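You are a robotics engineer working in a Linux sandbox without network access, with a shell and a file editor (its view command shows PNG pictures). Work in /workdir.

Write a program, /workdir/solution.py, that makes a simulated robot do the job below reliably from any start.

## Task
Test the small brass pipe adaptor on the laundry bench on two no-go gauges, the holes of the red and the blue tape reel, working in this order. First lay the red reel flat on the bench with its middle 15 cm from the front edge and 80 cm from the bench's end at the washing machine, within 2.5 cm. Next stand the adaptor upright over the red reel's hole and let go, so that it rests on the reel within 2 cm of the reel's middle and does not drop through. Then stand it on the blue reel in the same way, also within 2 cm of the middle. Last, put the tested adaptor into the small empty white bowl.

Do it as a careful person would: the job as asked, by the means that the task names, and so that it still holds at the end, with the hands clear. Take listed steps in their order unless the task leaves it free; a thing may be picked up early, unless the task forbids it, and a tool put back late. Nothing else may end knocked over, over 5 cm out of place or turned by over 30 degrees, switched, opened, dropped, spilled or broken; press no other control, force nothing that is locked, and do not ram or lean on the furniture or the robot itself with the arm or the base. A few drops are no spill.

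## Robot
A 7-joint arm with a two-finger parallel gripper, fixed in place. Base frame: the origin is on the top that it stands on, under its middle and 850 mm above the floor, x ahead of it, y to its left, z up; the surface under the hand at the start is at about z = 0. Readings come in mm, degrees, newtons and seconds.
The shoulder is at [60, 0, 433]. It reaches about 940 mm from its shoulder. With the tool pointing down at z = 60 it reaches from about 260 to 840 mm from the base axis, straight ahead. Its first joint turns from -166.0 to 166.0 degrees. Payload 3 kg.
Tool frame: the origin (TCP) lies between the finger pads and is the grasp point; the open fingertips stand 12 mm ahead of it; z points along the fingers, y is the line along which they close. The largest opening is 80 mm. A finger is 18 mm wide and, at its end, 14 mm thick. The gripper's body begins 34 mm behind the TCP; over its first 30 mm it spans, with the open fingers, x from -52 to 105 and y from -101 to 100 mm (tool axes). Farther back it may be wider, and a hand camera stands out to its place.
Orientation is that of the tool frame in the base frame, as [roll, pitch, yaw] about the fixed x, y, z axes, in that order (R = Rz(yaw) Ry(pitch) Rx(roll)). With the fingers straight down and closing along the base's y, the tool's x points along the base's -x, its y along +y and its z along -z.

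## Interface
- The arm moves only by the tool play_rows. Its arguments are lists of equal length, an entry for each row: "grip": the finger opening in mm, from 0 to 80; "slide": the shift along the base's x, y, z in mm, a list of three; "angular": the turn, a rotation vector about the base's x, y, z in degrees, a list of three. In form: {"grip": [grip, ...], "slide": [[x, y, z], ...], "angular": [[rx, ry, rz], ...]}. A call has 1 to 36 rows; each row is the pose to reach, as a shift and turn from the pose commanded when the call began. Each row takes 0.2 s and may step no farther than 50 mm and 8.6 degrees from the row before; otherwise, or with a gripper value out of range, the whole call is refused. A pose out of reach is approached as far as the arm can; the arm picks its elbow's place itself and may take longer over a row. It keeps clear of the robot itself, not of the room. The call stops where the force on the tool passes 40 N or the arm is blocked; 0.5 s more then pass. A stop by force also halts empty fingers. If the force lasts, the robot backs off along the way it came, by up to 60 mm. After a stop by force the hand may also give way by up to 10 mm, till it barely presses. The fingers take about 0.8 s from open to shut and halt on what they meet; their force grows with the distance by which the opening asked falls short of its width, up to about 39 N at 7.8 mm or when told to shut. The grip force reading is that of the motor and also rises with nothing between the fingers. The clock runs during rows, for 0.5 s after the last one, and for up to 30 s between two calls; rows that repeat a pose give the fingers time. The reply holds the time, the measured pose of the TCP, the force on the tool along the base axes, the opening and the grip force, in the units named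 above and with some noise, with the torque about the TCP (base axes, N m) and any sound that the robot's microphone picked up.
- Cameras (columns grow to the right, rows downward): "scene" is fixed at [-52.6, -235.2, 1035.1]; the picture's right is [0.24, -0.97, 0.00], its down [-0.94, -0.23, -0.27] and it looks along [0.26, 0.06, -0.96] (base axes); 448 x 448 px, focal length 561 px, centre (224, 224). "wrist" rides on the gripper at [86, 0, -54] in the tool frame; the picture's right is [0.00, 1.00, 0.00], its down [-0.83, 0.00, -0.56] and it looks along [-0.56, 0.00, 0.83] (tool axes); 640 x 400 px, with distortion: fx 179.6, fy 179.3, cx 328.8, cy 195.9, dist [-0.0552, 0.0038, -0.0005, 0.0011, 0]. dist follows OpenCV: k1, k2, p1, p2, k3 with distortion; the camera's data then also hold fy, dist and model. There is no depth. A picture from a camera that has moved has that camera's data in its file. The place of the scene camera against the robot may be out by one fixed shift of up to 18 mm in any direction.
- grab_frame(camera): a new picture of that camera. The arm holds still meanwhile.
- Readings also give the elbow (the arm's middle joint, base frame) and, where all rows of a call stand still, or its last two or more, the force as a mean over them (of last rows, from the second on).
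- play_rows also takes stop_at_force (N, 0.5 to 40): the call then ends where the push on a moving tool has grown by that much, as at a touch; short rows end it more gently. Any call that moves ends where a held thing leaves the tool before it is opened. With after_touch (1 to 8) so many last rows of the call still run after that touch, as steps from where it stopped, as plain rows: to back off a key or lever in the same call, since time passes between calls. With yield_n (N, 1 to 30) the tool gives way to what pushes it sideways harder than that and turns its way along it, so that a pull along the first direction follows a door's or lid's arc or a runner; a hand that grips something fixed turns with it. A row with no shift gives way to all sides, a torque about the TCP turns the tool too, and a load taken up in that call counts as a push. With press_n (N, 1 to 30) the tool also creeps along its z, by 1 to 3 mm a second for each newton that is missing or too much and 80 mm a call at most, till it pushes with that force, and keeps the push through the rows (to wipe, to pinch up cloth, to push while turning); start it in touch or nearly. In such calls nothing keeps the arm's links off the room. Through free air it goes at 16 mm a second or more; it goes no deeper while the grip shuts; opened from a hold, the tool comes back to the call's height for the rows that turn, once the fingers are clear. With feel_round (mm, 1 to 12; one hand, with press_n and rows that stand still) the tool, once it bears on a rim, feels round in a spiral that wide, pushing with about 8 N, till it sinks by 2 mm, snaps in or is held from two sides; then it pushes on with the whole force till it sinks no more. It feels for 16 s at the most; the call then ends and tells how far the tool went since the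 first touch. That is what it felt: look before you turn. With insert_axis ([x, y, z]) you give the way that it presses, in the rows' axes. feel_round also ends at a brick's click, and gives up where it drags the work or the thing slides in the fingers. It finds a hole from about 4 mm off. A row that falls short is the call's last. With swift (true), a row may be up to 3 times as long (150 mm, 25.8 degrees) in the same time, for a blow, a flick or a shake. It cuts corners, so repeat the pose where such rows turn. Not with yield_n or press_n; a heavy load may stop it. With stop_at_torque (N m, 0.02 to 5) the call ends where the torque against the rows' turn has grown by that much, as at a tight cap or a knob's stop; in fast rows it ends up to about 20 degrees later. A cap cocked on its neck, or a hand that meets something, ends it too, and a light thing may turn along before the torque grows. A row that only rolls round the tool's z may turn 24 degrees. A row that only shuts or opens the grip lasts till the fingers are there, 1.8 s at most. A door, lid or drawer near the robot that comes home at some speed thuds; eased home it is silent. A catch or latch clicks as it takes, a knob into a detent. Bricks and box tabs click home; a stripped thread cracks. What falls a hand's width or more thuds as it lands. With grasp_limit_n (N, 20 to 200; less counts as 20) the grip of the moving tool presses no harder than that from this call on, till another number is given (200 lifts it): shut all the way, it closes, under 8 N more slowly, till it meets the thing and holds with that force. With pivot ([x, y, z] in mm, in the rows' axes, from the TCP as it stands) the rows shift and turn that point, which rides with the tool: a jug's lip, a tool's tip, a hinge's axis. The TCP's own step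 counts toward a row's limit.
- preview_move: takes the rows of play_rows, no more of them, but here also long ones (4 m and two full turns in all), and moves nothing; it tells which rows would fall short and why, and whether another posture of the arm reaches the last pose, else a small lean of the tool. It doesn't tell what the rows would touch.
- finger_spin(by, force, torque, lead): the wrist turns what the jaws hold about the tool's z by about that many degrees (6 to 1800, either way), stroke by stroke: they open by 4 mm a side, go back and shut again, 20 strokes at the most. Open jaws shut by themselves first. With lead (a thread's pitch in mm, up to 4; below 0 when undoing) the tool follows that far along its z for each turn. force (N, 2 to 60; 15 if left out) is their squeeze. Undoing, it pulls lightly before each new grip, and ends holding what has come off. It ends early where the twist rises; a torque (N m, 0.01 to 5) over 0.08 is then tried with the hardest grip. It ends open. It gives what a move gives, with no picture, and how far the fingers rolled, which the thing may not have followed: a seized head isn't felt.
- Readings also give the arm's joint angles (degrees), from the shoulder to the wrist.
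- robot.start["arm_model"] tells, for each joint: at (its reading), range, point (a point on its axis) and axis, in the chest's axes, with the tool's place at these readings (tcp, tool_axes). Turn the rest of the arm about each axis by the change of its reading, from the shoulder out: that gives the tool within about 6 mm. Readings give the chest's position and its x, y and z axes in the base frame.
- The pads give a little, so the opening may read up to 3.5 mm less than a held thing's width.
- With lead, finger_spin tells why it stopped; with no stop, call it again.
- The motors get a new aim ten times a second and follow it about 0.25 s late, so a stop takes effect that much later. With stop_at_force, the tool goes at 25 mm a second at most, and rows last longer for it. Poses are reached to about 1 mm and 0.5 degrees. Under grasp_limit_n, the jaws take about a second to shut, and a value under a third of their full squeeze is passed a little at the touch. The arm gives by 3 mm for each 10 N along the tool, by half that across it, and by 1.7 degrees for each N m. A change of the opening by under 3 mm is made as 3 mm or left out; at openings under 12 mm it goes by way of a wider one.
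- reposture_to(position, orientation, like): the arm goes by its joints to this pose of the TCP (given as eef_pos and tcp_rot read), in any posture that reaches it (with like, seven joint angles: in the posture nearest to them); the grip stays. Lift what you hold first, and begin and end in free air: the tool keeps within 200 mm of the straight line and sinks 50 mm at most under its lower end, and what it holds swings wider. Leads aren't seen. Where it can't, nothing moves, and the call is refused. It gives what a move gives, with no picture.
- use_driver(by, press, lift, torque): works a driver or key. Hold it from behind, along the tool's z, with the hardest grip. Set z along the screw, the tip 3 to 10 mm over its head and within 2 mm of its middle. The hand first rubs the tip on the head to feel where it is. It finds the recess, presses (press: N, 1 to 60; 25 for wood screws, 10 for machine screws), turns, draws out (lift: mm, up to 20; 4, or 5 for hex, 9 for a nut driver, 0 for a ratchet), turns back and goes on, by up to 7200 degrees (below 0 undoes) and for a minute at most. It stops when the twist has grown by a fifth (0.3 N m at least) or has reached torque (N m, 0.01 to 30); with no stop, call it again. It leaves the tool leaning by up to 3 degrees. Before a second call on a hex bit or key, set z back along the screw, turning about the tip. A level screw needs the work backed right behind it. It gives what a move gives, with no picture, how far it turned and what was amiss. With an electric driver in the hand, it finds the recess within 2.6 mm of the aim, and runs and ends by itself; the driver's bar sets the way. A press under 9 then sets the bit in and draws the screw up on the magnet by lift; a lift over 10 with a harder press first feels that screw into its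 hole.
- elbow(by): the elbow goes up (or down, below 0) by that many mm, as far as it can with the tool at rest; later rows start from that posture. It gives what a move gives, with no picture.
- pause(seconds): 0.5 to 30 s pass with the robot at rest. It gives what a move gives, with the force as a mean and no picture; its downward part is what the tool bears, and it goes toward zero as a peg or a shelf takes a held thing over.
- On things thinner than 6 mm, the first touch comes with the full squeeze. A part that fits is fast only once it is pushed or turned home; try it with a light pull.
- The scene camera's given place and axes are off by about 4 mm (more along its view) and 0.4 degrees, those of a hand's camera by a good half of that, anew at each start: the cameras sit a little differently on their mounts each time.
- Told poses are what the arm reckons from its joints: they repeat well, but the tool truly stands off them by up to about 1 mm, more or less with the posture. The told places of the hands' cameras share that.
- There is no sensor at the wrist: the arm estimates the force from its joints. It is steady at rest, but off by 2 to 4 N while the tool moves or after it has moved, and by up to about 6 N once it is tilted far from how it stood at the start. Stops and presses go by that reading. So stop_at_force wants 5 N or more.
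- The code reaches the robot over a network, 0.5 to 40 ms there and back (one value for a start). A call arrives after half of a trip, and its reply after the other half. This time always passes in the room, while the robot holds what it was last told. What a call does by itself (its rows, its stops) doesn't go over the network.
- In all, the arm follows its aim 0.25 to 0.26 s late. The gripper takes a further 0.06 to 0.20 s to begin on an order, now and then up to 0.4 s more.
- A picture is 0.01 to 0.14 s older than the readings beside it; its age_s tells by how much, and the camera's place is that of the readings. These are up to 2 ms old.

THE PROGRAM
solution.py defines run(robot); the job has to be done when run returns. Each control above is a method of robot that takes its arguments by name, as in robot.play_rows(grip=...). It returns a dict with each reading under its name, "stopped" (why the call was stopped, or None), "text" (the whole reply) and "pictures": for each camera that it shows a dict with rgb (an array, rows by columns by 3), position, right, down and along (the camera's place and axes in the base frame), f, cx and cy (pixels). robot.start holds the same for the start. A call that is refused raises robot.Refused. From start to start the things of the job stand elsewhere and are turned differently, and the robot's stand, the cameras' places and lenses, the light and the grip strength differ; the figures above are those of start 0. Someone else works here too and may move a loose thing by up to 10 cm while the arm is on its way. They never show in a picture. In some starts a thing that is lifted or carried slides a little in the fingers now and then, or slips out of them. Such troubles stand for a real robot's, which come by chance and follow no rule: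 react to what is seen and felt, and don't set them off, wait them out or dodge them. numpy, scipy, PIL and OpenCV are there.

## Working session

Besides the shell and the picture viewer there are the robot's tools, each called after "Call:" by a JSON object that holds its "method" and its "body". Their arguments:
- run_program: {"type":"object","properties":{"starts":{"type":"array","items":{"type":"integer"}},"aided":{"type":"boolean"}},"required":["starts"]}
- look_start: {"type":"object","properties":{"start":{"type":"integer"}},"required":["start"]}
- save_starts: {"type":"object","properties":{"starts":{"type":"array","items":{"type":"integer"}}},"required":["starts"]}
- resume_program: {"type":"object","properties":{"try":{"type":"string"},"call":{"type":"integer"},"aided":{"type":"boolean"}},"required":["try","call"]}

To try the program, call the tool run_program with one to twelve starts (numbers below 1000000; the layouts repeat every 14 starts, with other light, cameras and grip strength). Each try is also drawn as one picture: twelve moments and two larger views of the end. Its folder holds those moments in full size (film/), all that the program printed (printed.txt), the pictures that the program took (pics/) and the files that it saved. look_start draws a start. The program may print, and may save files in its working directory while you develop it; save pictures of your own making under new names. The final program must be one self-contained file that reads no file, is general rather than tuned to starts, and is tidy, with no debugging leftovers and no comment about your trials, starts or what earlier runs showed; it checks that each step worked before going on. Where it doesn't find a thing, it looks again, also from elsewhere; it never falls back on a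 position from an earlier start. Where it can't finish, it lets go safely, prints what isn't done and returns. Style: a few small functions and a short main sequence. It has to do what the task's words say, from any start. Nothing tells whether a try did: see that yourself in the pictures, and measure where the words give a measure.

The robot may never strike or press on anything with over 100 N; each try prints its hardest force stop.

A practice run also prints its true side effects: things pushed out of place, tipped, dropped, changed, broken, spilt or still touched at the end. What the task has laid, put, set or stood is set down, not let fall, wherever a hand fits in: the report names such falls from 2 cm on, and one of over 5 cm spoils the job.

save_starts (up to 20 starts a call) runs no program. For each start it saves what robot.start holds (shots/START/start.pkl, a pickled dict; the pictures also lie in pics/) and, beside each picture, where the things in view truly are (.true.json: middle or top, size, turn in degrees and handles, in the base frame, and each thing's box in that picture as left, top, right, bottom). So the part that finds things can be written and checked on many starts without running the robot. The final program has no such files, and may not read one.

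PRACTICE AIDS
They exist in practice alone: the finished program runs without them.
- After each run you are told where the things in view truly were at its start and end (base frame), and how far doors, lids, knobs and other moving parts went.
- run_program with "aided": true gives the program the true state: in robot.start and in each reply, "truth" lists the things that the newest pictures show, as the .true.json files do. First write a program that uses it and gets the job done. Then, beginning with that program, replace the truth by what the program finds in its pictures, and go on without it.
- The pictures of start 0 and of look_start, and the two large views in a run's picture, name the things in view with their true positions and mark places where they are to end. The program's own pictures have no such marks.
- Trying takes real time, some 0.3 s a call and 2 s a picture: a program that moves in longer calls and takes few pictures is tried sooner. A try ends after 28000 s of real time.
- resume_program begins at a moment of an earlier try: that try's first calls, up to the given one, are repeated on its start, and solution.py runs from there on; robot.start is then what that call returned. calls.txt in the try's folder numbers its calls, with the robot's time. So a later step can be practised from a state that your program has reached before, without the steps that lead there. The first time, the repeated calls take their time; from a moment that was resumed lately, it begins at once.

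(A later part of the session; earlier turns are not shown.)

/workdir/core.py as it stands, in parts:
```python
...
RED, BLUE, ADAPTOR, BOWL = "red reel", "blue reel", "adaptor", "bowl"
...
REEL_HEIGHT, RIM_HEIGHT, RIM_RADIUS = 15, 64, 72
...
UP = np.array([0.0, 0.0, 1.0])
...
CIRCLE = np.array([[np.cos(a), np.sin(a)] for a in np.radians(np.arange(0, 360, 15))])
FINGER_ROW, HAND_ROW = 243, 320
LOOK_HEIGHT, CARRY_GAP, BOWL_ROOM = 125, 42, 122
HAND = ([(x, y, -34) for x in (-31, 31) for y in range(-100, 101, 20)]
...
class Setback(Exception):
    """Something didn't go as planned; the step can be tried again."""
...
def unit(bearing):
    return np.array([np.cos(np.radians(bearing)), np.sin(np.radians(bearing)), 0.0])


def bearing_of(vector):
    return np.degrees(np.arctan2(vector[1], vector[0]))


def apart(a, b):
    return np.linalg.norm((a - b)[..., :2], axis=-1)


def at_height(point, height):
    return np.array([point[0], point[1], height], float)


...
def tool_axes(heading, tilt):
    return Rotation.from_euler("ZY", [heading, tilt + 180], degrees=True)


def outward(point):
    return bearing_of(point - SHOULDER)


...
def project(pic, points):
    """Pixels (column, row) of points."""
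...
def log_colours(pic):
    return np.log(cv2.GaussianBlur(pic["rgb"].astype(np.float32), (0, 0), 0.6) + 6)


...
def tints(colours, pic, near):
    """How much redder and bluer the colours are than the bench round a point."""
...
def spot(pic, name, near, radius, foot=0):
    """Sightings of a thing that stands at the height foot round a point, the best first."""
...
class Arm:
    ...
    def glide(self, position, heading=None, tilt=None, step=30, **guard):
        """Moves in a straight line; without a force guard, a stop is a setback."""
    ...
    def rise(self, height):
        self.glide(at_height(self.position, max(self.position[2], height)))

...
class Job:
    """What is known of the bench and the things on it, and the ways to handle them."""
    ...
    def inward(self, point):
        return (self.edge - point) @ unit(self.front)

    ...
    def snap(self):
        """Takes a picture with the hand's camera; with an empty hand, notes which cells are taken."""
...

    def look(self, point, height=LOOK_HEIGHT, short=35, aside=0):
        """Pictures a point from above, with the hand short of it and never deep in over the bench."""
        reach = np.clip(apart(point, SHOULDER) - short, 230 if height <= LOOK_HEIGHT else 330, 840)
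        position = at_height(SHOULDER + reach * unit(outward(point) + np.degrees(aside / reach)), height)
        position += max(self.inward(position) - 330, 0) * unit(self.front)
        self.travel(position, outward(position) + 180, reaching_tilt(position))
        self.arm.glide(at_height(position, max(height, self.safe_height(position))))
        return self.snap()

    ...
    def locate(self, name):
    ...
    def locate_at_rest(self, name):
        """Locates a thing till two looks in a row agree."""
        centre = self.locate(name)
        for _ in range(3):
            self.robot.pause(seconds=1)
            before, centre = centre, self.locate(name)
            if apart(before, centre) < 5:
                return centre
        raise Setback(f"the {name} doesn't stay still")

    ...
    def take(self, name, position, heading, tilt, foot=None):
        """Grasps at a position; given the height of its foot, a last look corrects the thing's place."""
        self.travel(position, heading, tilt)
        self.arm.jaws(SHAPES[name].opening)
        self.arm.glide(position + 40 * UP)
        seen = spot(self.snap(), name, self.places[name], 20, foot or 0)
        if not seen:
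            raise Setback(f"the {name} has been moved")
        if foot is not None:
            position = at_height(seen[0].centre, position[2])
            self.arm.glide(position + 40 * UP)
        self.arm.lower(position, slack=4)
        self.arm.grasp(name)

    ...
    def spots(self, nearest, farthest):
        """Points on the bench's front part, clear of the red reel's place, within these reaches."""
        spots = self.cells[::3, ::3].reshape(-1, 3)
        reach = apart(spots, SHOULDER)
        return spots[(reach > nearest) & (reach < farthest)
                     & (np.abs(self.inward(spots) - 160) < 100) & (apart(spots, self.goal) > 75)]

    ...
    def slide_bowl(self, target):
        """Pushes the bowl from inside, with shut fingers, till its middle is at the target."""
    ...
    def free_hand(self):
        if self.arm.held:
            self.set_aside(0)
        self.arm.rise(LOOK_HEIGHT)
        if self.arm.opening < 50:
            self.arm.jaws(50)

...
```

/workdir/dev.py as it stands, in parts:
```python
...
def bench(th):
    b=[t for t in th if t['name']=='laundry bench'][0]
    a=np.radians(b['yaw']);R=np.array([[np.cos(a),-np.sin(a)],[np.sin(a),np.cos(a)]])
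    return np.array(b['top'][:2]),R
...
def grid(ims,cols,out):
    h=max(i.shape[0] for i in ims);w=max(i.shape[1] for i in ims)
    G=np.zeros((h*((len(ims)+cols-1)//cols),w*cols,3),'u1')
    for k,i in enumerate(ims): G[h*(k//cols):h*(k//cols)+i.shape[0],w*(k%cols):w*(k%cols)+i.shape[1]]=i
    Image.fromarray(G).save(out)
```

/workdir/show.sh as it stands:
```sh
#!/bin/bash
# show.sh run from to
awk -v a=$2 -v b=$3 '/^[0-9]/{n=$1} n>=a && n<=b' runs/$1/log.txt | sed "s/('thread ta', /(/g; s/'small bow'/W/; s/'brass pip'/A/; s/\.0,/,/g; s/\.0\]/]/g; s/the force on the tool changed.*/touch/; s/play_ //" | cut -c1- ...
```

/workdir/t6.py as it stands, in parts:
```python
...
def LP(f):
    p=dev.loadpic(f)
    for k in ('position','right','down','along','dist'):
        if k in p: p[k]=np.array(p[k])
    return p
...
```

```bash
cd /workdir && ./show.sh 014_start8 85 112 | grep -v " t [0-9]" | cut -c1-150; echo; ./show.sh 014_start19 30 70 | cut -c1-150; cat t6.py; ls runs/014_start19/pics | head -60 | tr '\n' ' '
```

```text
85 pic wrist [([2, -468, 8], 0), (A, [57, -565, 32], 0), ([63, -569, 8], 0), (W, [24, -342, 33], 0)]
   > measure adaptor [  57.5 -568.9   32. ] = [  61.2 -563.7   26.4] lean 6
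   > stands_on blue reel = True 
87 pic wrist [([2, -468, 8], 0), (A, [57, -565, 32], 0), ([63, -569, 8], 0), (W, [24, -342, 33], 0)]
   > measure bowl [  25.9 -343.6   64. ] = [  25.9 -343.6   64. ] 
   > in_bowl = False 
89 pic wrist [([2, -468, 8], 0), (A, [57, -565, 32], 0), ([63, -569, 8], 0), (W, [24, -342, 33], 0)]
91 pic wrist [([2, -468, 8], 0), (A, [57, -565, 32], 0), ([63, -569, 8], 0), (W, [24, -342, 33], 0)]
   > measure adaptor [  61.2 -563.7   26.4] = [  61.2 -563.3   26.5] lean 5
   > free_heading [  61.2 -563.3   50.5] 0.0 50 = 110.11884827636531 
95 pic wrist [([2, -468, 8], 0), (A, [57, -565, 32], 0), ([63, -569, 8], 0), (W, [24, -342, 33], 0)]
   > take adaptor [  61.2 -563.3   50.5] 110.1 0.0 15 = None 
101 pic wrist [([2, -468, 8], 0), (A, [29, -309, 107], 4), ([64, -568, 8], 0), (W, [24, -342, 33], 0)]
   > measure bowl [  25.9 -343.6   64. ] = [  21.9 -347.6   64. ] 
104 pic wrist [([2, -468, 8], 0), (A, [26, -313, 107], 3), ([64, -568, 8], 0), (W, [24, -342, 33], 0)]
   > measure bowl [  21.9 -347.6   64. ] = [  25.9 -341.6   64. ] 
107 pic wrist [([2, -468, 8], 0), (A, [29, -307, 107], 4), ([64, -568, 8], 0), (W, [24, -342, 33], 0)]
   > measure bowl [  25.9 -341.6   64. ] = [  21.9 -347.6   64. ] 
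110 pic wrist [([2, -468, 8], 0), (A, [25, -314, 107], 3), ([64, -568, 8], 0), (W, [24, -342, 33], 0)]
   > measure bowl [  21.9 -347.6   64. ] = [  25.9 -341.6   64. ] 

30 t 41.5 [423.2, 433, 44.8] [-180, 0, 50.2] w 80.2 F [-1.6, 1, -1.2] q3 2.8 
31 t 42.8 [422.7, 432.1, 124.7] [-180, 0, 50.2] w 80.2 F [-2, -0.9, -1.6] q3 3.8 
   > set_down [423.4 432.9   0. ] 230.0 0.0 = None 
32 t 43.9 [400.8, 405.8, 124.9] [-180, 0, 50.2] w 80.2 F [-0.7, -0.2, -0.2] q3 4.0 
33 pic wrist [([428, 439, 8], 0), (A, [491, 538, 17], 0), ([436, 323, 8], 0), (W, [588, 568, 33], 0)]
   > measure red reel [423.4 432.9   7.5] = [426.8 436.3   7.5] 
   > reel_laid = True 
34 t 45.7 [535, 471.4, 124.5] [-179.8, 0.1, 44.9] w 80.2 F [-0.7, -0.1, 0.4] q3 3.4 
35 pic wrist [([428, 439, 8], 0), (A, [491, 538, 17], 0), ([436, 323, 8], 0), (W, [588, 568, 33], 0)]
36 t 47.5 [417.3, 565.2, 124.8] [180, 0, 58] w 80.2 F [1.1, 0.8, -0.8] q3 6.2 
37 pic wrist [([428, 439, 8], 0), (A, [491, 538, 17], 0), ([436, 323, 8], 0), (W, [588, 568, 33], 0)]
   > measure adaptor [488.9 533.9  17. ] = [490.4 536.2  24.6] lean 11
   > stands_on red reel = False 
   > free_heading [490.4 536.2  35.5] 0.0 50 = 191.24887091113624 
38 t 49.9 [490.3, 535.8, 125.1] [179.9, 0.1, 11.4] w 80.2 F [-1.3, 0.5, 0.2] q3 -3.0 
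39 t 51.1 [490.3, 535.8, 125] [179.9, 0.1, 11.5] w 50.2 F [-1.3, 0.5, 0.2] q3 -3.0 
40 t 52.2 [489.7, 535.5, 75.5] [179.9, 0.1, 11.4] w 50.2 F [-1, -1.2, 0.7] q3 -2.2 
41 pic wrist [([428, 439, 8], 0), (A, [491, 538, 17], 0), ([436, 323, 8], 0), (W, [588, 568, 33], 0)]
   ! take the adaptor has been moved
42 t 53.4 [489.7, 535.2, 124.7] [179.9, 0, 11.5] w 50.2 F [-1.3, 0.6, 0.7] q3 -3.3 
43 t 55.1 [536.4, 473.5, 125.1] [-179.9, 0.2, 45.3] w 50.2 F [-1.2, -1.2, -0.8] q3 4.0 
44 pic wrist [([428, 439, 8], 0), (A, [491, 538, 17], 0), ([436, 323, 8], 0), (W, [588, 568, 33], 0)]
45 t 56.9 [419.6, 567.3, 124.9] [179.7, 0, 57.7] w 50.2 F [-0.8, 1, 0] q3 6.5 
46 pic wrist [([428, 439, 8], 0), (A, [491, 538, 17], 0), ([436, 323, 8], 0), (W, [588, 568, 33], 0)]
   > measure adaptor [490.4 536.2  24.6] = [490.7 536.2  25.5] lean 11
   > stands_on red reel = False 
   > free_heading [490.7 536.2  35.5] 0.0 50 = 191.23053250292327 
47 t 59.3 [490.4, 536.2, 125] [-180, 0.1, 11.4] w 50.2 F [-1.5, 0.5, -0.7] q3 -2.3 
48 t 60.0 [490.4, 536.2, 125.2] [-180, 0.1, 11.5] w 50.2 F [-1.5, 0.5, -0.6] q3 -2.3 
49 t 61.1 [490.3, 535.5, 75.3] [-180, 0.1, 11.5] w 50.2 F [-3.4, -0.2, -0.5] q3 -2.7 
50 pic wrist [([428, 439, 8], 0), (A, [491, 538, 17], 0), ([436, 323, 8], 0), (W, [588, 568, 33], 0)]
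   ! take the adaptor has been moved
51 t 62.3 [490.4, 535.8, 125.3] [-180, 0.1, 11.5] w 50.2 F [-1.2, -1.3, 0.2] q3 -2.4 
52 t 64.1 [536.6, 474.1, 125] [179.8, -0.1, 45.1] w 50.2 F [-1.8, -0.8, 0.2] q3 3.3 
53 pic wrist [([428, 439, 8], 0), (A, [491, 538, 17], 0), ([436, 323, 8], 0), (W, [588, 568, 33], 0)]
54 t 65.8 [419.5, 567.9, 124.6] [179.7, 0, 57.9] w 50.2 F [-0.9, -0.2, 1.1] q3 6.2 
55 pic wrist [([428, 439, 8], 0), (A, [491, 538, 17], 0), ([436, 323, 8], 0), (W, [588, 568, 33], 0)]
   > measure adaptor [490.7 536.2  25.5] = None lean 0
56 t 68.1 [538.2, 470.1, 124.5] [-179.8, 0, 44.8] w 50.2 F [-1.1, 0.7, 0.6] q3 3.4 
57 pic wrist [([428, 439, 8], 0), (A, [491, 538, 17], 0), ([436, 323, 8], 0), (W, [588, 568, 33], 0)]
58 t 69.9 [421.9, 564.6, 124.9] [179.9, 0.1, 57.5] w 50.2 F [-1.5, -0.7, 0.6] q3 6.1 
59 pic wrist [([428, 439, 8], 0), (A, [491, 538, 17], 0), ([436, 323, 8], 0), (W, [588, 568, 33], 0)]
   > measure adaptor [492.5 533.   17. ] = None lean 0
60 pic scene [([428, 439, 8], 0), (A, [491, 538, 17], 0), ([436, 323, 8], 0), (W, [588, 568, 33], 0)]
61 t 72.9 [356, 333.8, 259.8] [-179.8, 0.1, 48.7] w 50.2 F [-0.8, -1.2, -0.6] q3 7.4 
62 pic wrist [([428, 439, 8], 0), ([436, 323, 8], 0), (W, [588, 568, 33], 0)]
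63 t 75.0 [496.9, 475.7, 259.7] [-179.8, 0, 47.7] w 50.2 F [-2.2, 0, -0.5] q3 5.0 
64 pic wrist [([428, 439, 8], 0), (A, [491, 538, 17], 0), ([436, 323, 8], 0), (W, [588, 568, 33], 0)]
65 t 76.8 [535.7, 473.6, 124.7] [179.9, 0.2, 45.4] w 50.2 F [-2.1, -2.5, 0.1] q3 3.2 
66 pic wrist [([428, 439, 8], 0), (A, [491, 538, 17], 0), ([436, 323, 8], 0), (W, [588, 568, 33], 0)]
67 t 78.6 [419.4, 567.3, 124.9] [179.8, 0.1, 57.7] w 50.2 F [-0.8, -0.3, -0.8] q3 6.0 
68 pic wrist [([428, 439, 8], 0), (A, [491, 538, 17], 0), ([436, 323, 8], 0), (W, [588, 568, 33], 0)]
   > measure adaptor [489.8 535.7  17. ] = None lean 0
69 t 82.2 [268.2, 254.6, 259.5] [-179.8, 0, 51.1] w 50.2 F [-1.9, 0.5, -1.3] q3 5.0 
70 pic wrist [([436, 323, 8], 0), (W, [588, 568, 33], 0)]
from core import *
import dev,glob,sys
np.set_printoptions(precision=2,suppress=True,linewidth=220)
def LP(f):
    p=dev.loadpic(f)
    for k in ('position','right','down','along','dist'):
        if k in p: p[k]=np.array(p[k])
    return p
if __name__=='__main__':
    F=sorted(glob.glob('runs/011_start2/pics/*wrist.png'))[1:]
    P=[LP(f) for f in F]
    hub=np.array([375,344,0.]);across, along = np.arange(10, 400, 2.0), np.arange(-450, 451, 5.0)
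    for p in P[:4]:
        print([round(edge_votes(p,level_grid(hub,b,across,along)).max(),2) for b in (134,135,136)])
    ims=[]
    for p in P[9:]:
        s=spot(p,ADAPTOR,p['position'],200,15)
        if not s: continue
        u,v=project(p,s[0].centre).astype(int)
        red,blue=tints(log_colours(p),p,s[0].centre)
        m=((blue < -0.29) & (red > 0.04))
        c=np.s_[v-35:v+35,u-35:u+35]
        R=lambda a:cv2.resize(a,None,fx=4,fy=4,interpolation=cv2.INTER_NEAREST)
        a=R((p['rgb'][c]*1.6).clip(0,255).astype('u1'));cv2.drawContours(a,cv2.findContours(R(m[c].astype('u1')),cv2.RETR_LIST,cv2.CHAIN_APPROX_NONE)[0],-1,(0,255,0),1)
        ims.append(a)
    dev.grid(ims,6,'pics/a.png')
000_scene.json 000_scene.png 000_wrist.json 000_wrist.png 002_wrist.json 002_wrist.png 004_wrist.json 004_wrist.png 007_wrist.json 007_wrist.png 010_wrist.json 010_wrist.png 013_wrist.json 013_wrist.png 015_wrist.json 015_wrist.png 018_wrist.json 018_wrist.png 021_wrist.json 021_wrist.png 025_wrist.json 025_wrist.png 038_wrist.json 038_wrist.png 041_wrist.json 041_wrist.png 043_wrist.json 043_wrist.png 048_wrist.json 048_wrist.png 051_wrist.json 051_wrist.png 054_wrist.json 054_wrist.png 058_wrist.json 058_wrist.png 062_wrist.json 062_wrist.png 064_wrist.json 064_wrist.png 067_wrist.json 067_wrist.png 069_wrist.json 069_wrist.png 070_scene.json 070_scene.png 072_wrist.json 072_wrist.png 074_wrist.json 074_wrist.png 077_wrist.json 077_wrist.png 079_wrist.json 079_wrist.png 082_wrist.json 082_wrist.png 084_wrist.json 084_wrist.png 087_wrist.json 087_wrist.png 
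```

```bash
cd /workdir && cat > t9.py <<'EOF'
from t6 import *
import re,ast
def pics_of(run):
    """pictures of a run with truth (aided)"""
    F=sorted(glob.glob('runs/%s/pics/*.png'%run))[2:]
    L=[l for l in open('runs/%s/log.txt'%run) if re.match(r'\d+ pic',l)]
    out=[]
    for f,l in zip(F,L):
        m=re.match(r'(\d+) pic \w+ (.*)',l); out.append((int(m[1]),f,ast.literal_eval(m[2])))
    return out
def crop(p,c,mask=None,h=45,k=4):
    u,v=project(p,np.array(c,float)).astype(int)
    pad=lambda a:cv2.copyMakeBorder(a,h,h,h,h,cv2.BORDER_CONSTANT)
    s=np.s_[max(v,0):max(v,0)+2*h,max(u,0):max(u,0)+2*h]
    R=lambda a:cv2.resize(a,(2*h*k,2*h*k),interpolation=cv2.INTER_NEAREST)
    a=R(pad(p['rgb'])[s]).copy()
    if mask is not None: cv2.drawContours(a,cv2.findContours(R(pad(mask.astype('u1'))[s]),cv2.RETR_LIST,cv2.CHAIN_APPROX_NONE)[0],-1,(0,255,0),1)
    return a
if __name__=='__main__':
    P={n:(f,T) for n,f,T in pics_of('014_start19')}
    ims=[]
    for n in (35,37,41):
        p=LP(P[n][0]); c=np.array([491,538,17.])
        red,blue=tints(log_colours(p),p,c)
        ims.append(crop(p,c,(blue < -0.29) & (red > 0.04)))
        print(n,[(round(s.misfit,1),s.centre) for s in spot(p,ADAPTOR,c,100)])
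        u,v=project(p,c).astype(int)
        print(blue[v-12:v+13:3,u-12:u+13:3]);print(red[v-12:v+13:3,u-12:u+13:3])
    dev.grid(ims,3,'pics/a.png')
EOF
python3 t9.py
```

```text
35 [(np.float64(3.0), array([484.83, 535.56,  17.  ]))]
[[ 0.05  0.05  0.05  0.05  0.05  0.05  0.05  0.05  0.05]
 [ 0.05  0.05  0.05  0.04  0.05  0.04  0.05  0.05  0.05]
 [ 0.06  0.06  0.06  0.05  0.05  0.05  0.05  0.05  0.05]
 [ 0.05  0.06  0.06  0.06  0.06  0.05  0.05  0.05  0.05]
 [-0.53 -0.26 -0.03  0.05  0.06  0.05  0.06  0.06  0.06]
 [-0.49 -0.46 -0.45 -0.39 -0.06  0.03  0.05  0.06  0.06]
 [-0.62 -0.63 -0.56 -0.51 -0.57 -0.65 -0.52 -0.24 -0.09]
 [-0.68 -0.79 -0.87 -0.86 -0.54 -0.62 -0.77 -0.76 -0.55]
 [-0.76 -0.81 -0.82 -0.87 -0.56 -0.56 -0.74 -0.67 -0.55]]
[[-0.05 -0.05 -0.05 -0.05 -0.05 -0.05 -0.05 -0.05 -0.05]
 [-0.06 -0.05 -0.05 -0.06 -0.05 -0.06 -0.05 -0.05 -0.05]
 [-0.06 -0.06 -0.06 -0.06 -0.06 -0.06 -0.05 -0.05 -0.05]
 [-0.05 -0.05 -0.06 -0.06 -0.06 -0.06 -0.06 -0.06 -0.06]
 [ 0.17  0.09 -0.   -0.06 -0.06 -0.06 -0.06 -0.06 -0.06]
 [ 0.13  0.13  0.15  0.14  0.02 -0.03 -0.05 -0.06 -0.06]
 [ 0.19  0.19  0.19  0.18  0.19  0.21  0.18  0.14  0.05]
 [ 0.61  0.44  0.42  0.31  0.18  0.2   0.24  0.25  0.21]
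 [ 0.57  0.48  0.44  0.48  0.22  0.2   0.25  0.23  0.2 ]]
37 [(np.float64(0.4), array([492.94, 532.68,  17.  ]))]
[[ 0.   -0.02 -0.04 -0.14 -0.2  -0.16 -0.11 -0.15 -0.12]
 [ 0.   -0.11 -0.44 -0.49 -0.46 -0.41 -0.4  -0.43 -0.45]
 [-0.03 -0.4  -0.56 -0.56 -0.73 -0.84 -0.85 -0.96 -0.81]
 [-0.15 -0.56 -0.54 -0.8  -0.84 -0.71 -0.68 -0.71 -0.67]
 [-0.24 -0.49 -0.66 -0.77 -0.59 -0.63 -0.63 -0.65 -0.61]
 [-0.26 -0.53 -0.86 -0.59 -0.52 -0.57 -0.64 -0.64 -0.57]
 [-0.31 -0.7  -0.74 -0.64 -0.56 -0.65 -0.58 -0.67 -1.06]
 [-0.07 -0.54 -0.79 -0.65 -0.62 -0.59 -0.88 -1.05 -0.92]
 [ 0.   -0.11 -0.66 -0.68 -0.53 -0.53 -1.11 -0.91 -0.93]]
[[-0.01 -0.02  0.    0.05  0.09  0.07  0.07  0.07  0.06]
 [-0.01  0.04  0.17  0.18  0.18  0.19  0.2   0.19  0.18]
 [ 0.01  0.13  0.19  0.22  0.28  0.28  0.27  0.27  0.23]
 [ 0.06  0.19  0.21  0.29  0.28  0.23  0.22  0.23  0.21]
 [ 0.09  0.19  0.24  0.25  0.19  0.2   0.22  0.21  0.2 ]
 [ 0.13  0.21  0.29  0.2   0.18  0.19  0.22  0.22  0.2 ]
 [ 0.15  0.25  0.27  0.22  0.2   0.2   0.21  0.23  0.34]
 [ 0.03  0.22  0.26  0.22  0.2   0.19  0.3   0.36  0.41]
 [-0.    0.07  0.23  0.22  0.19  0.19  0.43  0.38  0.36]]
41 []
[[0.02 0.02 0.02 0.03 0.03 0.02 0.02 0.02 0.03]
 [0.03 0.02 0.02 0.03 0.02 0.02 0.02 0.02 0.03]
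 [0.02 0.02 0.01 0.02 0.02 0.02 0.03 0.02 0.02]
 [0.02 0.02 0.02 0.02 0.02 0.02 0.01 0.02 0.02]
 [0.02 0.03 0.01 0.01 0.02 0.02 0.01 0.02 0.02]
 [0.02 0.02 0.02 0.01 0.02 0.02 0.02 0.01 0.01]
 [0.01 0.03 0.02 0.02 0.02 0.02 0.02 0.02 0.02]
 [0.02 0.02 0.03 0.02 0.02 0.02 0.02 0.03 0.02]
 [0.02 0.02 0.03 0.03 0.02 0.02 0.03 0.02 0.03]]
[[-0.02 -0.03 -0.01 -0.01 -0.01 -0.01 -0.02 -0.02 -0.01]
 [-0.02 -0.01 -0.02 -0.02 -0.03 -0.02 -0.02 -0.02 -0.02]
 [-0.02 -0.02 -0.02 -0.02 -0.02 -0.02 -0.02 -0.03 -0.03]
 [-0.02 -0.02 -0.02 -0.02 -0.02 -0.02 -0.03 -0.03 -0.02]
 [-0.02 -0.02 -0.02 -0.02 -0.02 -0.02 -0.02 -0.02 -0.03]
 [-0.02 -0.02 -0.02 -0.02 -0.02 -0.02 -0.02 -0.03 -0.03]
 [-0.03 -0.02 -0.02 -0.03 -0.03 -0.03 -0.02 -0.02 -0.03]
 [-0.02 -0.03 -0.03 -0.03 -0.03 -0.04 -0.03 -0.03 -0.03]
 [-0.04 -0.04 -0.03 -0.03 -0.03 -0.03 -0.02 -0.03 -0.02]]
```

View /workdir/pics/a.png

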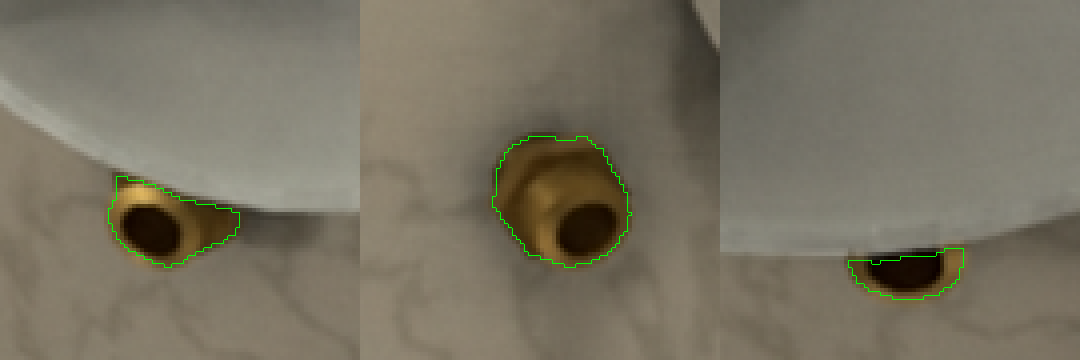

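```bash
cd /workdir && python3 - <<'EOF'
s = open('core.py').read()
def rep(a, b):
    global s
    assert s.count(a) == 1, (s.count(a), a)
    s = s.replace(a, b)
rep('''    def look(self, point, height=LOOK_HEIGHT, short=35, aside=0):
        """Pictures a point from above, with the hand short of it and never deep in over the bench."""
''', '''    def hidden(self, point, position, heading):
        """Whether the bowl hides part of a thing beside it from the camera of a hand in this pose."""
        bowl, camera = self.places.get(BOWL, point), position + tool_axes(heading, 0).apply(CAMERA)
        crossing = point + (camera - point) * RIM_HEIGHT / camera[2]
        return apart(point, bowl) > 50 and apart(crossing, bowl) < RIM_RADIUS + 22

    def look(self, point, height=LOOK_HEIGHT, short=35, aside=0):
        """Pictures a point from above and past the bowl, with the hand never deep in over the bench."""
''')
rep('''        position += max(self.inward(position) - 330, 0) * unit(self.front)
''', '''        for _ in range(9):
            if self.hidden(point, at_height(position, max(height, LOOK_HEIGHT)), outward(position) + 180):
                position += 10 * unit(bearing_of(point - self.places[BOWL]))
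        position += max(self.inward(position) - 330, 0) * unit(self.front)
''')
rep('''FINGER_ROW, HAND_ROW = 243, 320
''', '''CAMERA, FINGER_ROW, HAND_ROW = [86, 0, -54], 243, 320
''')
rep('''        seen = spot(self.snap(), name, self.places[name], 20, foot or 0)
        if not seen:
            raise Setback(f"the {name} has been moved")
        if foot is not None:
            position = at_height(seen[0].centre, position[2])
            self.arm.glide(position + 40 * UP)
''', '''        if not self.hidden(position, self.arm.position, heading):
            seen = spot(self.snap(), name, self.places[name], 20, foot or 0)
            if not seen:
                raise Setback(f"the {name} has been moved")
            if foot is not None:
                position = at_height(seen[0].centre, position[2])
                self.arm.glide(position + 40 * UP)
''')
rep('if apart(before, centre) < 5:', 'if apart(before, centre) < 10:')
open('core.py', 'w').write(s)
EOF
cat > scen.py <<'EOF'


# ---- development scenarios (staged troubles)
import os
def scenario(kind):
    state = {'n': 0}
    if kind.startswith('bowl'):
        # push the bowl next to a thing or the goal right after the survey
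        survey = Job.survey
        def s(self):
            survey(self)
            b = self.locate(BOWL)
            what, d = kind.split('_')[1:]
            p = self.goal if what == 'goal' else self.locate({'a': ADAPTOR, 'blue': BLUE, 'red': RED}[what])
            self.slide_bowl(p + float(d) * unit(bearing_of(b - p)))
            self.free_hand()
            self.places[BOWL] = b
        Job.survey = s
    if kind.startswith('drop'):
        # let the held adaptor fall (tilted by some degrees) on the n-th carry
        _, nth, tilt = kind.split('_')
        pick = Job.pick
        def p(self, name):
            r = pick(self, name)
            if name == ADAPTOR:
                state['n'] += 1
                if state['n'] == int(nth):
                    a = self.arm; h0 = a.heading
                    a.rise(75)
                    rng = np.random.default_rng(int(abs(a.position[0]) * 100))
                    free = [q for q in self.spots(340, 700) if apart(q, self.places[BOWL]) > 150 and min(apart(q, self.places[k]) for k in (RED, BLUE)) > 60]
                    q = sorted(free, key=lambda q: apart(q, a.position))[rng.integers(12)]
                    a.glide(at_height(q, 80), outward(q) + rng.uniform(-80, 190), 0)
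                    a.glide(at_height(q, 70), a.heading, float(tilt))
                    self.robot.play_rows(grip=[40], slide=[[0, 0, 0]], angular=[[0, 0, 0]])
                    a.held = None; a.glide(at_height(q, 90), a.heading, 0); a.held = ADAPTOR
                    self.robot.play_rows(grip=[0], slide=[[0, 0, 0]], angular=[[0, 0, 0]])
            return r
        Job.pick = p
EOF
(cat core.py scen.py; echo "scenario('bowl_goal_60')"; cat hook.py) > solution.py
```

```text
(no output)
```

Call:
{"method": "run_program", "body": {"starts": [8,4], "aided": true}}

```text
start 8: the program ran to its end; ended at 208 s after 162 calls; force stops 0; side effects: none; picture: runs/015_start8/film.png
truly, at the start (base frame, mm): thread tape reel middle [29.0, -646.0, 8.0], turned 80.0 degrees; laundry bench top [220.0, -505.0, 0.0], turned -90.0 degrees; brass pipe fitting middle [-8.0, -562.0, 17.0], turned 33.0 degrees; thread tape reel middle [63.0, -569.0, 8.0], turned -89.0 degrees; small bowl middle [24.0, -342.0, 33.0], turned 9.0 degrees
truly, at the end (base frame, mm): thread tape reel middle [3.0, -467.0, 8.0], turned 75.0 degrees; laundry bench top [220.0, -505.0, 0.0], turned -90.0 degrees; brass pipe fitting middle [28.0, -383.0, 21.0], turned 48.0 degrees; thread tape reel middle [63.0, -569.0, 8.0], turned -89.0 degrees; small bowl middle [27.0, -383.0, 33.0], turned 21.0 degrees; finger ring middle [150.0, -360.0, 4.0], turned -90.0 degrees; rechargeable battery middle [175.0, -456.0, 7.0], turned -90.0 degrees; rechargeable battery middle [160.0, -536.0, 7.0], turned -90.0 degrees; bangle middle [180.0, -280.0, 4.0], turned -90.0 degrees; stain brush middle [165.0, -630.0, 17.0], turned -82.0 degrees; left charger spring contact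 middle [297.0, -506.0, 23.0], slid to -0.0 (shut 0.0, open 4.0); right charger spring contact middle [297.0, -554.0, 23.0], slid to -0.0 (shut 0.0, open 4.0); battery charger middle [330.0, -530.0, 16.0], turned -90.0 degrees; olive soap bar middle [170.0, -740.0, 15.0], turned -96.0 degrees; right arm of the reading glasses middle [181.0, -129.0, 15.0], turned to -0.0 degrees (shut 0.0, open 92.0); reading glasses middle [175.0, -130.0, 8.0], turned -86.0 degrees
truly, parts that move: left charger spring contact slides from 0 (shut) to 4 (open) mm: -0 at the start, -0 to -0 on the way, -0 at the end; ultrasonic bath lid turns from 0 (shut) to 105 (open) degrees: -0 at the start, -0 to -0 on the way, -0 at the end; right charger spring contact slides from 0 (shut) to 4 (open) mm: -0 at the start, -0 to -0 on the way, -0 at the end; right arm of the reading glasses turns from 0 (shut) to 92 (open) degrees: -0 at the start, -0 to -0 on the way, -0 at the end; left arm of the reading glasses turns from 0 (shut) to 92 (open) degrees: -0 at the start, -0 to -0 on the way, -0 at the end; ultrasonic start button slides from 0 (shut) to 3 (open) mm: -0 at the start, -0 to -0 on the way, -0 at the end; dosing scale tare button slides from 0 (shut) to 2 (open) mm: -0 at the start, -0 to -0 on the way, -0 at the end
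Done: measure out the red reel's place
Done: lay the red reel there
Done: stand the adaptor on the red reel
Done: stand the adaptor on the blue reel
Done: leave the bowl about where it stood
Done: put the adaptor into the bowl
Done: see that the red reel is still at its place

start 4: the program ran to its end; ended at 223 s after 163 calls; force stops 0; side effects: small bowl was pushed out of place; picture: runs/015_start4/film.png
truly, at the start (base frame, mm): thread tape reel middle [325.0, 285.0, 8.0], turned 179.0 degrees; laundry bench top [576.0, 265.0, 0.0], turned -135.0 degrees; brass pipe fitting middle [388.0, 511.0, 17.0], turned -102.0 degrees; thread tape reel middle [433.0, 320.0, 8.0], turned 89.0 degrees; small bowl middle [570.0, 533.0, 33.0], turned -60.0 degrees; stain brush middle [449.0, 216.0, 17.0], turned -127.0 degrees; rechargeable battery middle [512.0, 286.0, 7.0], turned -135.0 degrees; rechargeable battery middle [579.0, 332.0, 7.0], turned -135.0 degrees; olive soap bar middle [375.0, 134.0, 15.0], turned -141.0 degrees; finger ring middle [629.0, 417.0, 4.0], turned -135.0 degrees; battery charger middle [636.0, 170.0, 16.0], turned -135.0 degrees; dosing cup middle [304.0, 35.0, 49.0], turned -135.0 degrees; bangle middle [707.0, 453.0, 4.0], turned -135.0 degrees
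truly, at the end (base frame, mm): thread tape reel middle [430.0, 431.0, 8.0], turned 1.0 degrees; laundry bench top [576.0, 265.0, 0.0], turned -135.0 degrees; brass pipe fitting middle [501.0, 491.0, 21.0], turned -120.0 degrees; thread tape reel middle [433.0, 320.0, 8.0], turned 89.0 degrees; small bowl middle [501.0, 488.0, 33.0], turned -40.0 degrees; stain brush middle [449.0, 216.0, 17.0], turned -127.0 degrees; rechargeable battery middle [512.0, 286.0, 7.0], turned -135.0 degrees; rechargeable battery middle [579.0, 332.0, 7.0], turned -135.0 degrees; olive soap bar middle [375.0, 134.0, 15.0], turned -141.0 degrees; finger ring middle [629.0, 417.0, 4.0], turned -135.0 degrees; right charger spring contact middle [596.0, 176.0, 23.0], slid to -0.0 (shut 0.0, open 4.0); left charger spring contact middle [630.0, 210.0, 23.0], slid to -0.0 (shut 0.0, open 4.0); dosing cup middle [304.0, 35.0, 49.0], turned -135.0 degrees; top mending drawer middle [503.0, 403.0, -194.0], slid to 0.0 (shut 0.0, open 430.0); battery charger middle [636.0, 170.0, 16.0], turned -135.0 degrees; bangle middle [707.0, 453.0, 4.0], turned -135.0 degrees
truly, parts that move: dosing scale tare button slides from 0 (shut) to 2 (open) mm: -0 at the start, -0 to -0 on the way, -0 at the end; washing liquid dispenser pump slides from 0 (shut) to 13 (open) mm: -0 at the start, -0 to -0 on the way, -0 at the end; left arm of the reading glasses turns from 0 (shut) to 92 (open) degrees: -0 at the start, -0 to -0 on the way, -0 at the end; ultrasonic bath lid turns from 0 (shut) to 105 (open) degrees: -0 at the start, -0 to -0 on the way, -0 at the end; top mending drawer slides from 0 (shut) to 430 (open) mm: 0 at the start, 0 to 0 on the way, 0 at the end; left charger spring contact slides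 from 0 (shut) to 4 (open) mm: -0 at the start, -0 to -0 on the way, -0 at the end; right charger spring contact slides from 0 (shut) to 4 (open) mm: -0 at the start, -0 to -0 on the way, -0 at the end
Done: measure out the red reel's place
Done: lay the red reel there
Done: stand the adaptor on the red reel
Done: stand the adaptor on the blue reel
Done: leave the bowl about where it stood
Done: put the adaptor into the bowl
Done: see that the red reel is still at its place
```

```bash
cd /workdir && python3 ana.py 015; (cat core.py scen.py; echo "scenario('bowl_a_90'); scenario('drop_2_60')"; cat hook.py) > solution.py
```

```text
015_start4 edge@2 goal@3 off 9.2 z32 off 9.2 z32 | lean 2/0 2/0 3/0 2/0 2/0 | xy<2.7 z 0.5..1.8 | q3<36
015_start8 edge@2 goal@3 miss:bowl off 6.7 z32 off 6.7 z32 | lean 1/0 1/0 3/0 3/0 4/0 | xy<4.3 z -7.0..-4.8 | q3<10
```

Call:
{"method": "run_program", "body": {"starts": [5,13,8], "aided": true}}

```text
start 5: the program ran to its end; ended at 206 s after 155 calls; force stops 0; side effects: none; picture: runs/016_start5/film.png
truly, at the start (base frame, mm): thread tape reel middle [358.0, 378.0, 8.0], turned -36.0 degrees; laundry bench top [576.0, 265.0, 0.0], turned -135.0 degrees; brass pipe fitting middle [491.0, 538.0, 17.0], turned -171.0 degrees; thread tape reel middle [436.0, 323.0, 8.0], turned 122.0 degrees; small bowl middle [561.0, 647.0, 33.0], turned -165.0 degrees; stain brush middle [449.0, 216.0, 17.0], turned -127.0 degrees; rechargeable battery middle [512.0, 286.0, 7.0], turned -135.0 degrees; olive soap bar middle [375.0, 134.0, 15.0], turned -141.0 degrees; rechargeable battery middle [579.0, 332.0, 7.0], turned -135.0 degrees; dosing cup middle [304.0, 35.0, 49.0], turned -135.0 degrees; battery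 charger middle [636.0, 170.0, 16.0], turned -135.0 degrees; finger ring middle [629.0, 417.0, 4.0], turned -135.0 degrees
truly, at the end (base frame, mm): thread tape reel middle [438.0, 438.0, 8.0], turned -29.0 degrees; laundry bench top [576.0, 265.0, 0.0], turned -135.0 degrees; brass pipe fitting middle [539.0, 609.0, 21.0], turned -21.0 degrees; thread tape reel middle [436.0, 323.0, 8.0], turned 122.0 degrees; small bowl middle [538.0, 606.0, 33.0], turned -167.0 degrees; rechargeable battery middle [512.0, 286.0, 7.0], turned -135.0 degrees; rechargeable battery middle [579.0, 332.0, 7.0], turned -135.0 degrees; stain brush middle [449.0, 216.0, 17.0], turned -127.0 degrees; finger ring middle [629.0, 417.0, 4.0], turned -135.0 degrees; olive soap bar middle [375.0, 134.0, 15.0], turned -141.0 degrees; left charger spring contact middle [630.0, 210.0, 23.0], slid to -0.0 (shut 0.0, open 4.0); right charger spring contact middle [596.0, 176.0, 23.0], slid to -0.0 (shut 0.0, open 4.0); bangle middle [707.0, 453.0, 4.0], turned -135.0 degrees; battery charger middle [636.0, 170.0, 16.0], turned -135.0 degrees; dosing cup middle [304.0, 35.0, 49.0], turned -135.0 degrees; reading glasses middle [810.0, 562.0, 8.0], turned -131.0 degrees
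truly, parts that move: dosing scale tare button slides from 0 (shut) to 2 (open) mm: -0 at the start, -0 to -0 on the way, -0 at the end; right charger spring contact slides from 0 (shut) to 4 (open) mm: -0 at the start, -0 to -0 on the way, -0 at the end; right arm of the reading glasses turns from 0 (shut) to 92 (open) degrees: -0 at the start, -0 to -0 on the way, -0 at the end; left arm of the reading glasses turns from 0 (shut) to 92 (open) degrees: -0 at the start, -0 to -0 on the way, -0 at the end; ultrasonic start button slides from 0 (shut) to 3 (open) mm: -0 at the start, -0 to -0 on the way, -0 at the end; ultrasonic bath lid turns from 0 (shut) to 105 (open) degrees: -0 at the start, -0 to -0 on the way, -0 at the end; left charger spring contact slides from 0 (shut) to 4 (open) mm: -0 at the start, -0 to -0 on the way, -0 at the end
Done: measure out the red reel's place
Done: lay the red reel there
Done: stand the adaptor on the red reel
Setback: the adaptor slipped out of the fingers
Done: stand the adaptor on the blue reel
Done: leave the bowl about where it stood
Done: put the adaptor into the bowl
Done: see that the red reel is still at its place

start 13: the program ran to its end; ended at 266 s after 192 calls; force stops 0; side effects: small bowl was pushed out of place; picture: runs/016_start13/film.png
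truly, at the start (base frame, mm): thread tape reel middle [337.0, 337.0, 8.0], turned -131.0 degrees; laundry bench top [576.0, 265.0, 0.0], turned -135.0 degrees; brass pipe fitting middle [463.0, 605.0, 17.0], turned -158.0 degrees; thread tape reel middle [477.0, 353.0, 8.0], turned 42.0 degrees; small bowl middle [613.0, 578.0, 33.0], turned -84.0 degrees; stain brush middle [449.0, 216.0, 17.0], turned -127.0 degrees; olive soap bar middle [375.0, 134.0, 15.0], turned -141.0 degrees; dosing cup middle [304.0, 35.0, 49.0], turned -135.0 degrees; rechargeable battery middle [512.0, 286.0, 7.0], turned -135.0 degrees; battery charger middle [636.0, 170.0, 16.0], turned -135.0 degrees; battery charger plug middle [769.0, -48.0, 210.0], turned -135.0 degrees; dosing scale tare button middle [431.0, -56.0, 19.0], slid to -0.0 (shut 0.0, open 2.0); washing liquid dispenser pump middle [410.0, -212.0, 202.0], slid to -0.0 (shut 0.0, open 13.0); rechargeable battery middle [579.0, 332.0, 7.0], turned -135.0 degrees; dosing scale middle [530.0, -78.0, 9.0], turned -135.0 degrees; battery charger cord middle [745.0, 12.0, 44.0]
truly, at the end (base frame, mm): thread tape reel middle [435.0, 434.0, 8.0], turned 79.0 degrees; laundry bench top [576.0, 265.0, 0.0], turned -135.0 degrees; brass pipe fitting middle [490.0, 400.0, 13.0], turned 16.0 degrees; thread tape reel middle [478.0, 353.0, 8.0], turned 43.0 degrees; small bowl middle [542.0, 585.0, 33.0], turned -86.0 degrees; rechargeable battery middle [512.0, 286.0, 7.0], turned -135.0 degrees; rechargeable battery middle [579.0, 332.0, 7.0], turned -135.0 degrees; finger ring middle [629.0, 417.0, 4.0], turned -135.0 degrees; stain brush middle [449.0, 216.0, 17.0], turned -127.0 degrees; bangle middle [707.0, 453.0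, 4.0], turned -135.0 degrees; left charger spring contact middle [630.0, 210.0, 23.0], slid to -0.0 (shut 0.0, open 4.0); olive soap bar middle [375.0, 134.0, 15.0], turned -141.0 degrees; right charger spring contact middle [596.0, 176.0, 23.0], slid to -0.0 (shut 0.0, open 4.0); battery charger middle [636.0, 170.0, 16.0], turned -135.0 degrees; reading glasses middle [810.0, 562.0, 8.0], turned -131.0 degrees; dosing cup middle [304.0, 35.0, 49.0], turned -135.0 degrees
truly, parts that move: dosing scale tare button slides from 0 (shut) to 2 (open) mm: -0 at the start, -0 to -0 on the way, -0 at the end; washing liquid dispenser pump slides from 0 (shut) to 13 (open) mm: -0 at the start, -0 to -0 on the way, -0 at the end; right charger spring contact slides from 0 (shut) to 4 (open) mm: -0 at the start, -0 to -0 on the way, -0 at the end; right arm of the reading glasses turns from 0 (shut) to 92 (open) degrees: -0 at the start, -0 to -0 on the way, -0 at the end; left arm of the reading glasses turns from 0 (shut) to 92 (open) degrees: -0 at the start, -0 to -0 on the way, -0 at the end; ultrasonic start button slides from 0 (shut) to 3 (open) mm: -0 at the start, -0 to -0 on the way, -0 at the end; left charger spring contact slides from 0 (shut) to 4 (open) mm: -0 at the start, -0 to -0 on the way, -0 at the end; top mending drawer slides from 0 (shut) to 430 (open) mm: 0 at the start, 0 to 0 on the way, 0 at the end
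Done: measure out the red reel's place
Done: lay the red reel there
Done: stand the adaptor on the red reel
Setback: the adaptor slipped out of the fingers
Setback: something is in the hand's way
Setback: something is in the hand's way
Setback: something is in the hand's way
Setback: something is in the hand's way
Setback: something is in the hand's way
Setback: something is in the hand's way
Not done: stand the adaptor on the blue reel
Not done: leave the bowl about where it stood
Not done: put the adaptor into the bowl
Not done: see that the red reel is still at its place

start 8: the program ran to its end; ended at 451 s after 356 calls; force stops 0; side effects: small bowl was pushed out of place; picture: runs/016_start8/film.png
truly, at the start (base frame, mm): thread tape reel middle [29.0, -646.0, 8.0], turned 80.0 degrees; laundry bench top [220.0, -505.0, 0.0], turned -90.0 degrees; brass pipe fitting middle [-8.0, -562.0, 17.0], turned 33.0 degrees; thread tape reel middle [63.0, -569.0, 8.0], turned -89.0 degrees; small bowl middle [24.0, -342.0, 33.0], turned 9.0 degrees
truly, at the end (base frame, mm): thread tape reel middle [4.0, -469.0, 8.0], turned 12.0 degrees; laundry bench top [220.0, -505.0, 0.0], turned -90.0 degrees; brass pipe fitting middle [107.0, -380.0, 21.0], turned 45.0 degrees; thread tape reel middle [65.0, -574.0, 8.0], turned -87.0 degrees; small bowl middle [105.0, -380.0, 33.0], turned 20.0 degrees; rechargeable battery middle [175.0, -456.0, 7.0], turned -90.0 degrees; rechargeable battery middle [160.0, -536.0, 7.0], turned -90.0 degrees; bangle middle [180.0, -280.0, 4.0], turned -90.0 degrees; stain brush middle [165.0, -630.0, 17.0], turned -82.0 degrees; left charger spring contact middle [297.0, -506.0, 23.0], slid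 to -0.0 (shut 0.0, open 4.0); right charger spring contact middle [297.0, -554.0, 23.0], slid to -0.0 (shut 0.0, open 4.0); battery charger middle [330.0, -530.0, 16.0], turned -90.0 degrees; olive soap bar middle [170.0, -740.0, 15.0], turned -96.0 degrees; right arm of the reading glasses middle [181.0, -129.0, 15.0], turned to -0.0 degrees (shut 0.0, open 92.0); reading glasses middle [175.0, -130.0, 8.0], turned -86.0 degrees; left arm of the reading glasses middle [181.0, -130.0, 9.0], turned to -0.0 degrees (shut 0.0, open 92.0)
truly, parts that move: left charger spring contact slides from 0 (shut) to 4 (open) mm: -0 at the start, -0 to -0 on the way, -0 at the end; ultrasonic bath lid turns from 0 (shut) to 105 (open) degrees: -0 at the start, -0 to -0 on the way, -0 at the end; right arm of the reading glasses turns from 0 (shut) to 92 (open) degrees: -0 at the start, -0 to -0 on the way, -0 at the end; left arm of the reading glasses turns from 0 (shut) to 92 (open) degrees: -0 at the start, -0 to -0 on the way, -0 at the end; ultrasonic start button slides from 0 (shut) to 3 (open) mm: -0 at the start, -0 to -0 on the way, -0 at the end; right charger spring contact slides from 0 (shut) to 4 (open) mm: -0 at the start, -0 to -0 on the way, -0 at the end; dosing scale tare button slides from 0 (shut) to 2 (open) mm: -0 at the start, -0 to -0 on the way, -0 at the end; top mending drawer slides from 0 (shut) to 430 (open) mm: 0 at the start, 0 to 0 on the way, 0 at the end
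Done: measure out the red reel's place
Done: lay the red reel there
Done: stand the adaptor on the red reel
Setback: the adaptor slipped out of the fingers
Setback: something is in the hand's way
Setback: something is in the hand's way
Setback: the fingers missed the adaptor
Setback: the adaptor has been moved
Done: stand the adaptor on the blue reel
Done: leave the bowl about where it stood
Done: put the adaptor into the bowl
Done: see that the red reel is still at its place
```

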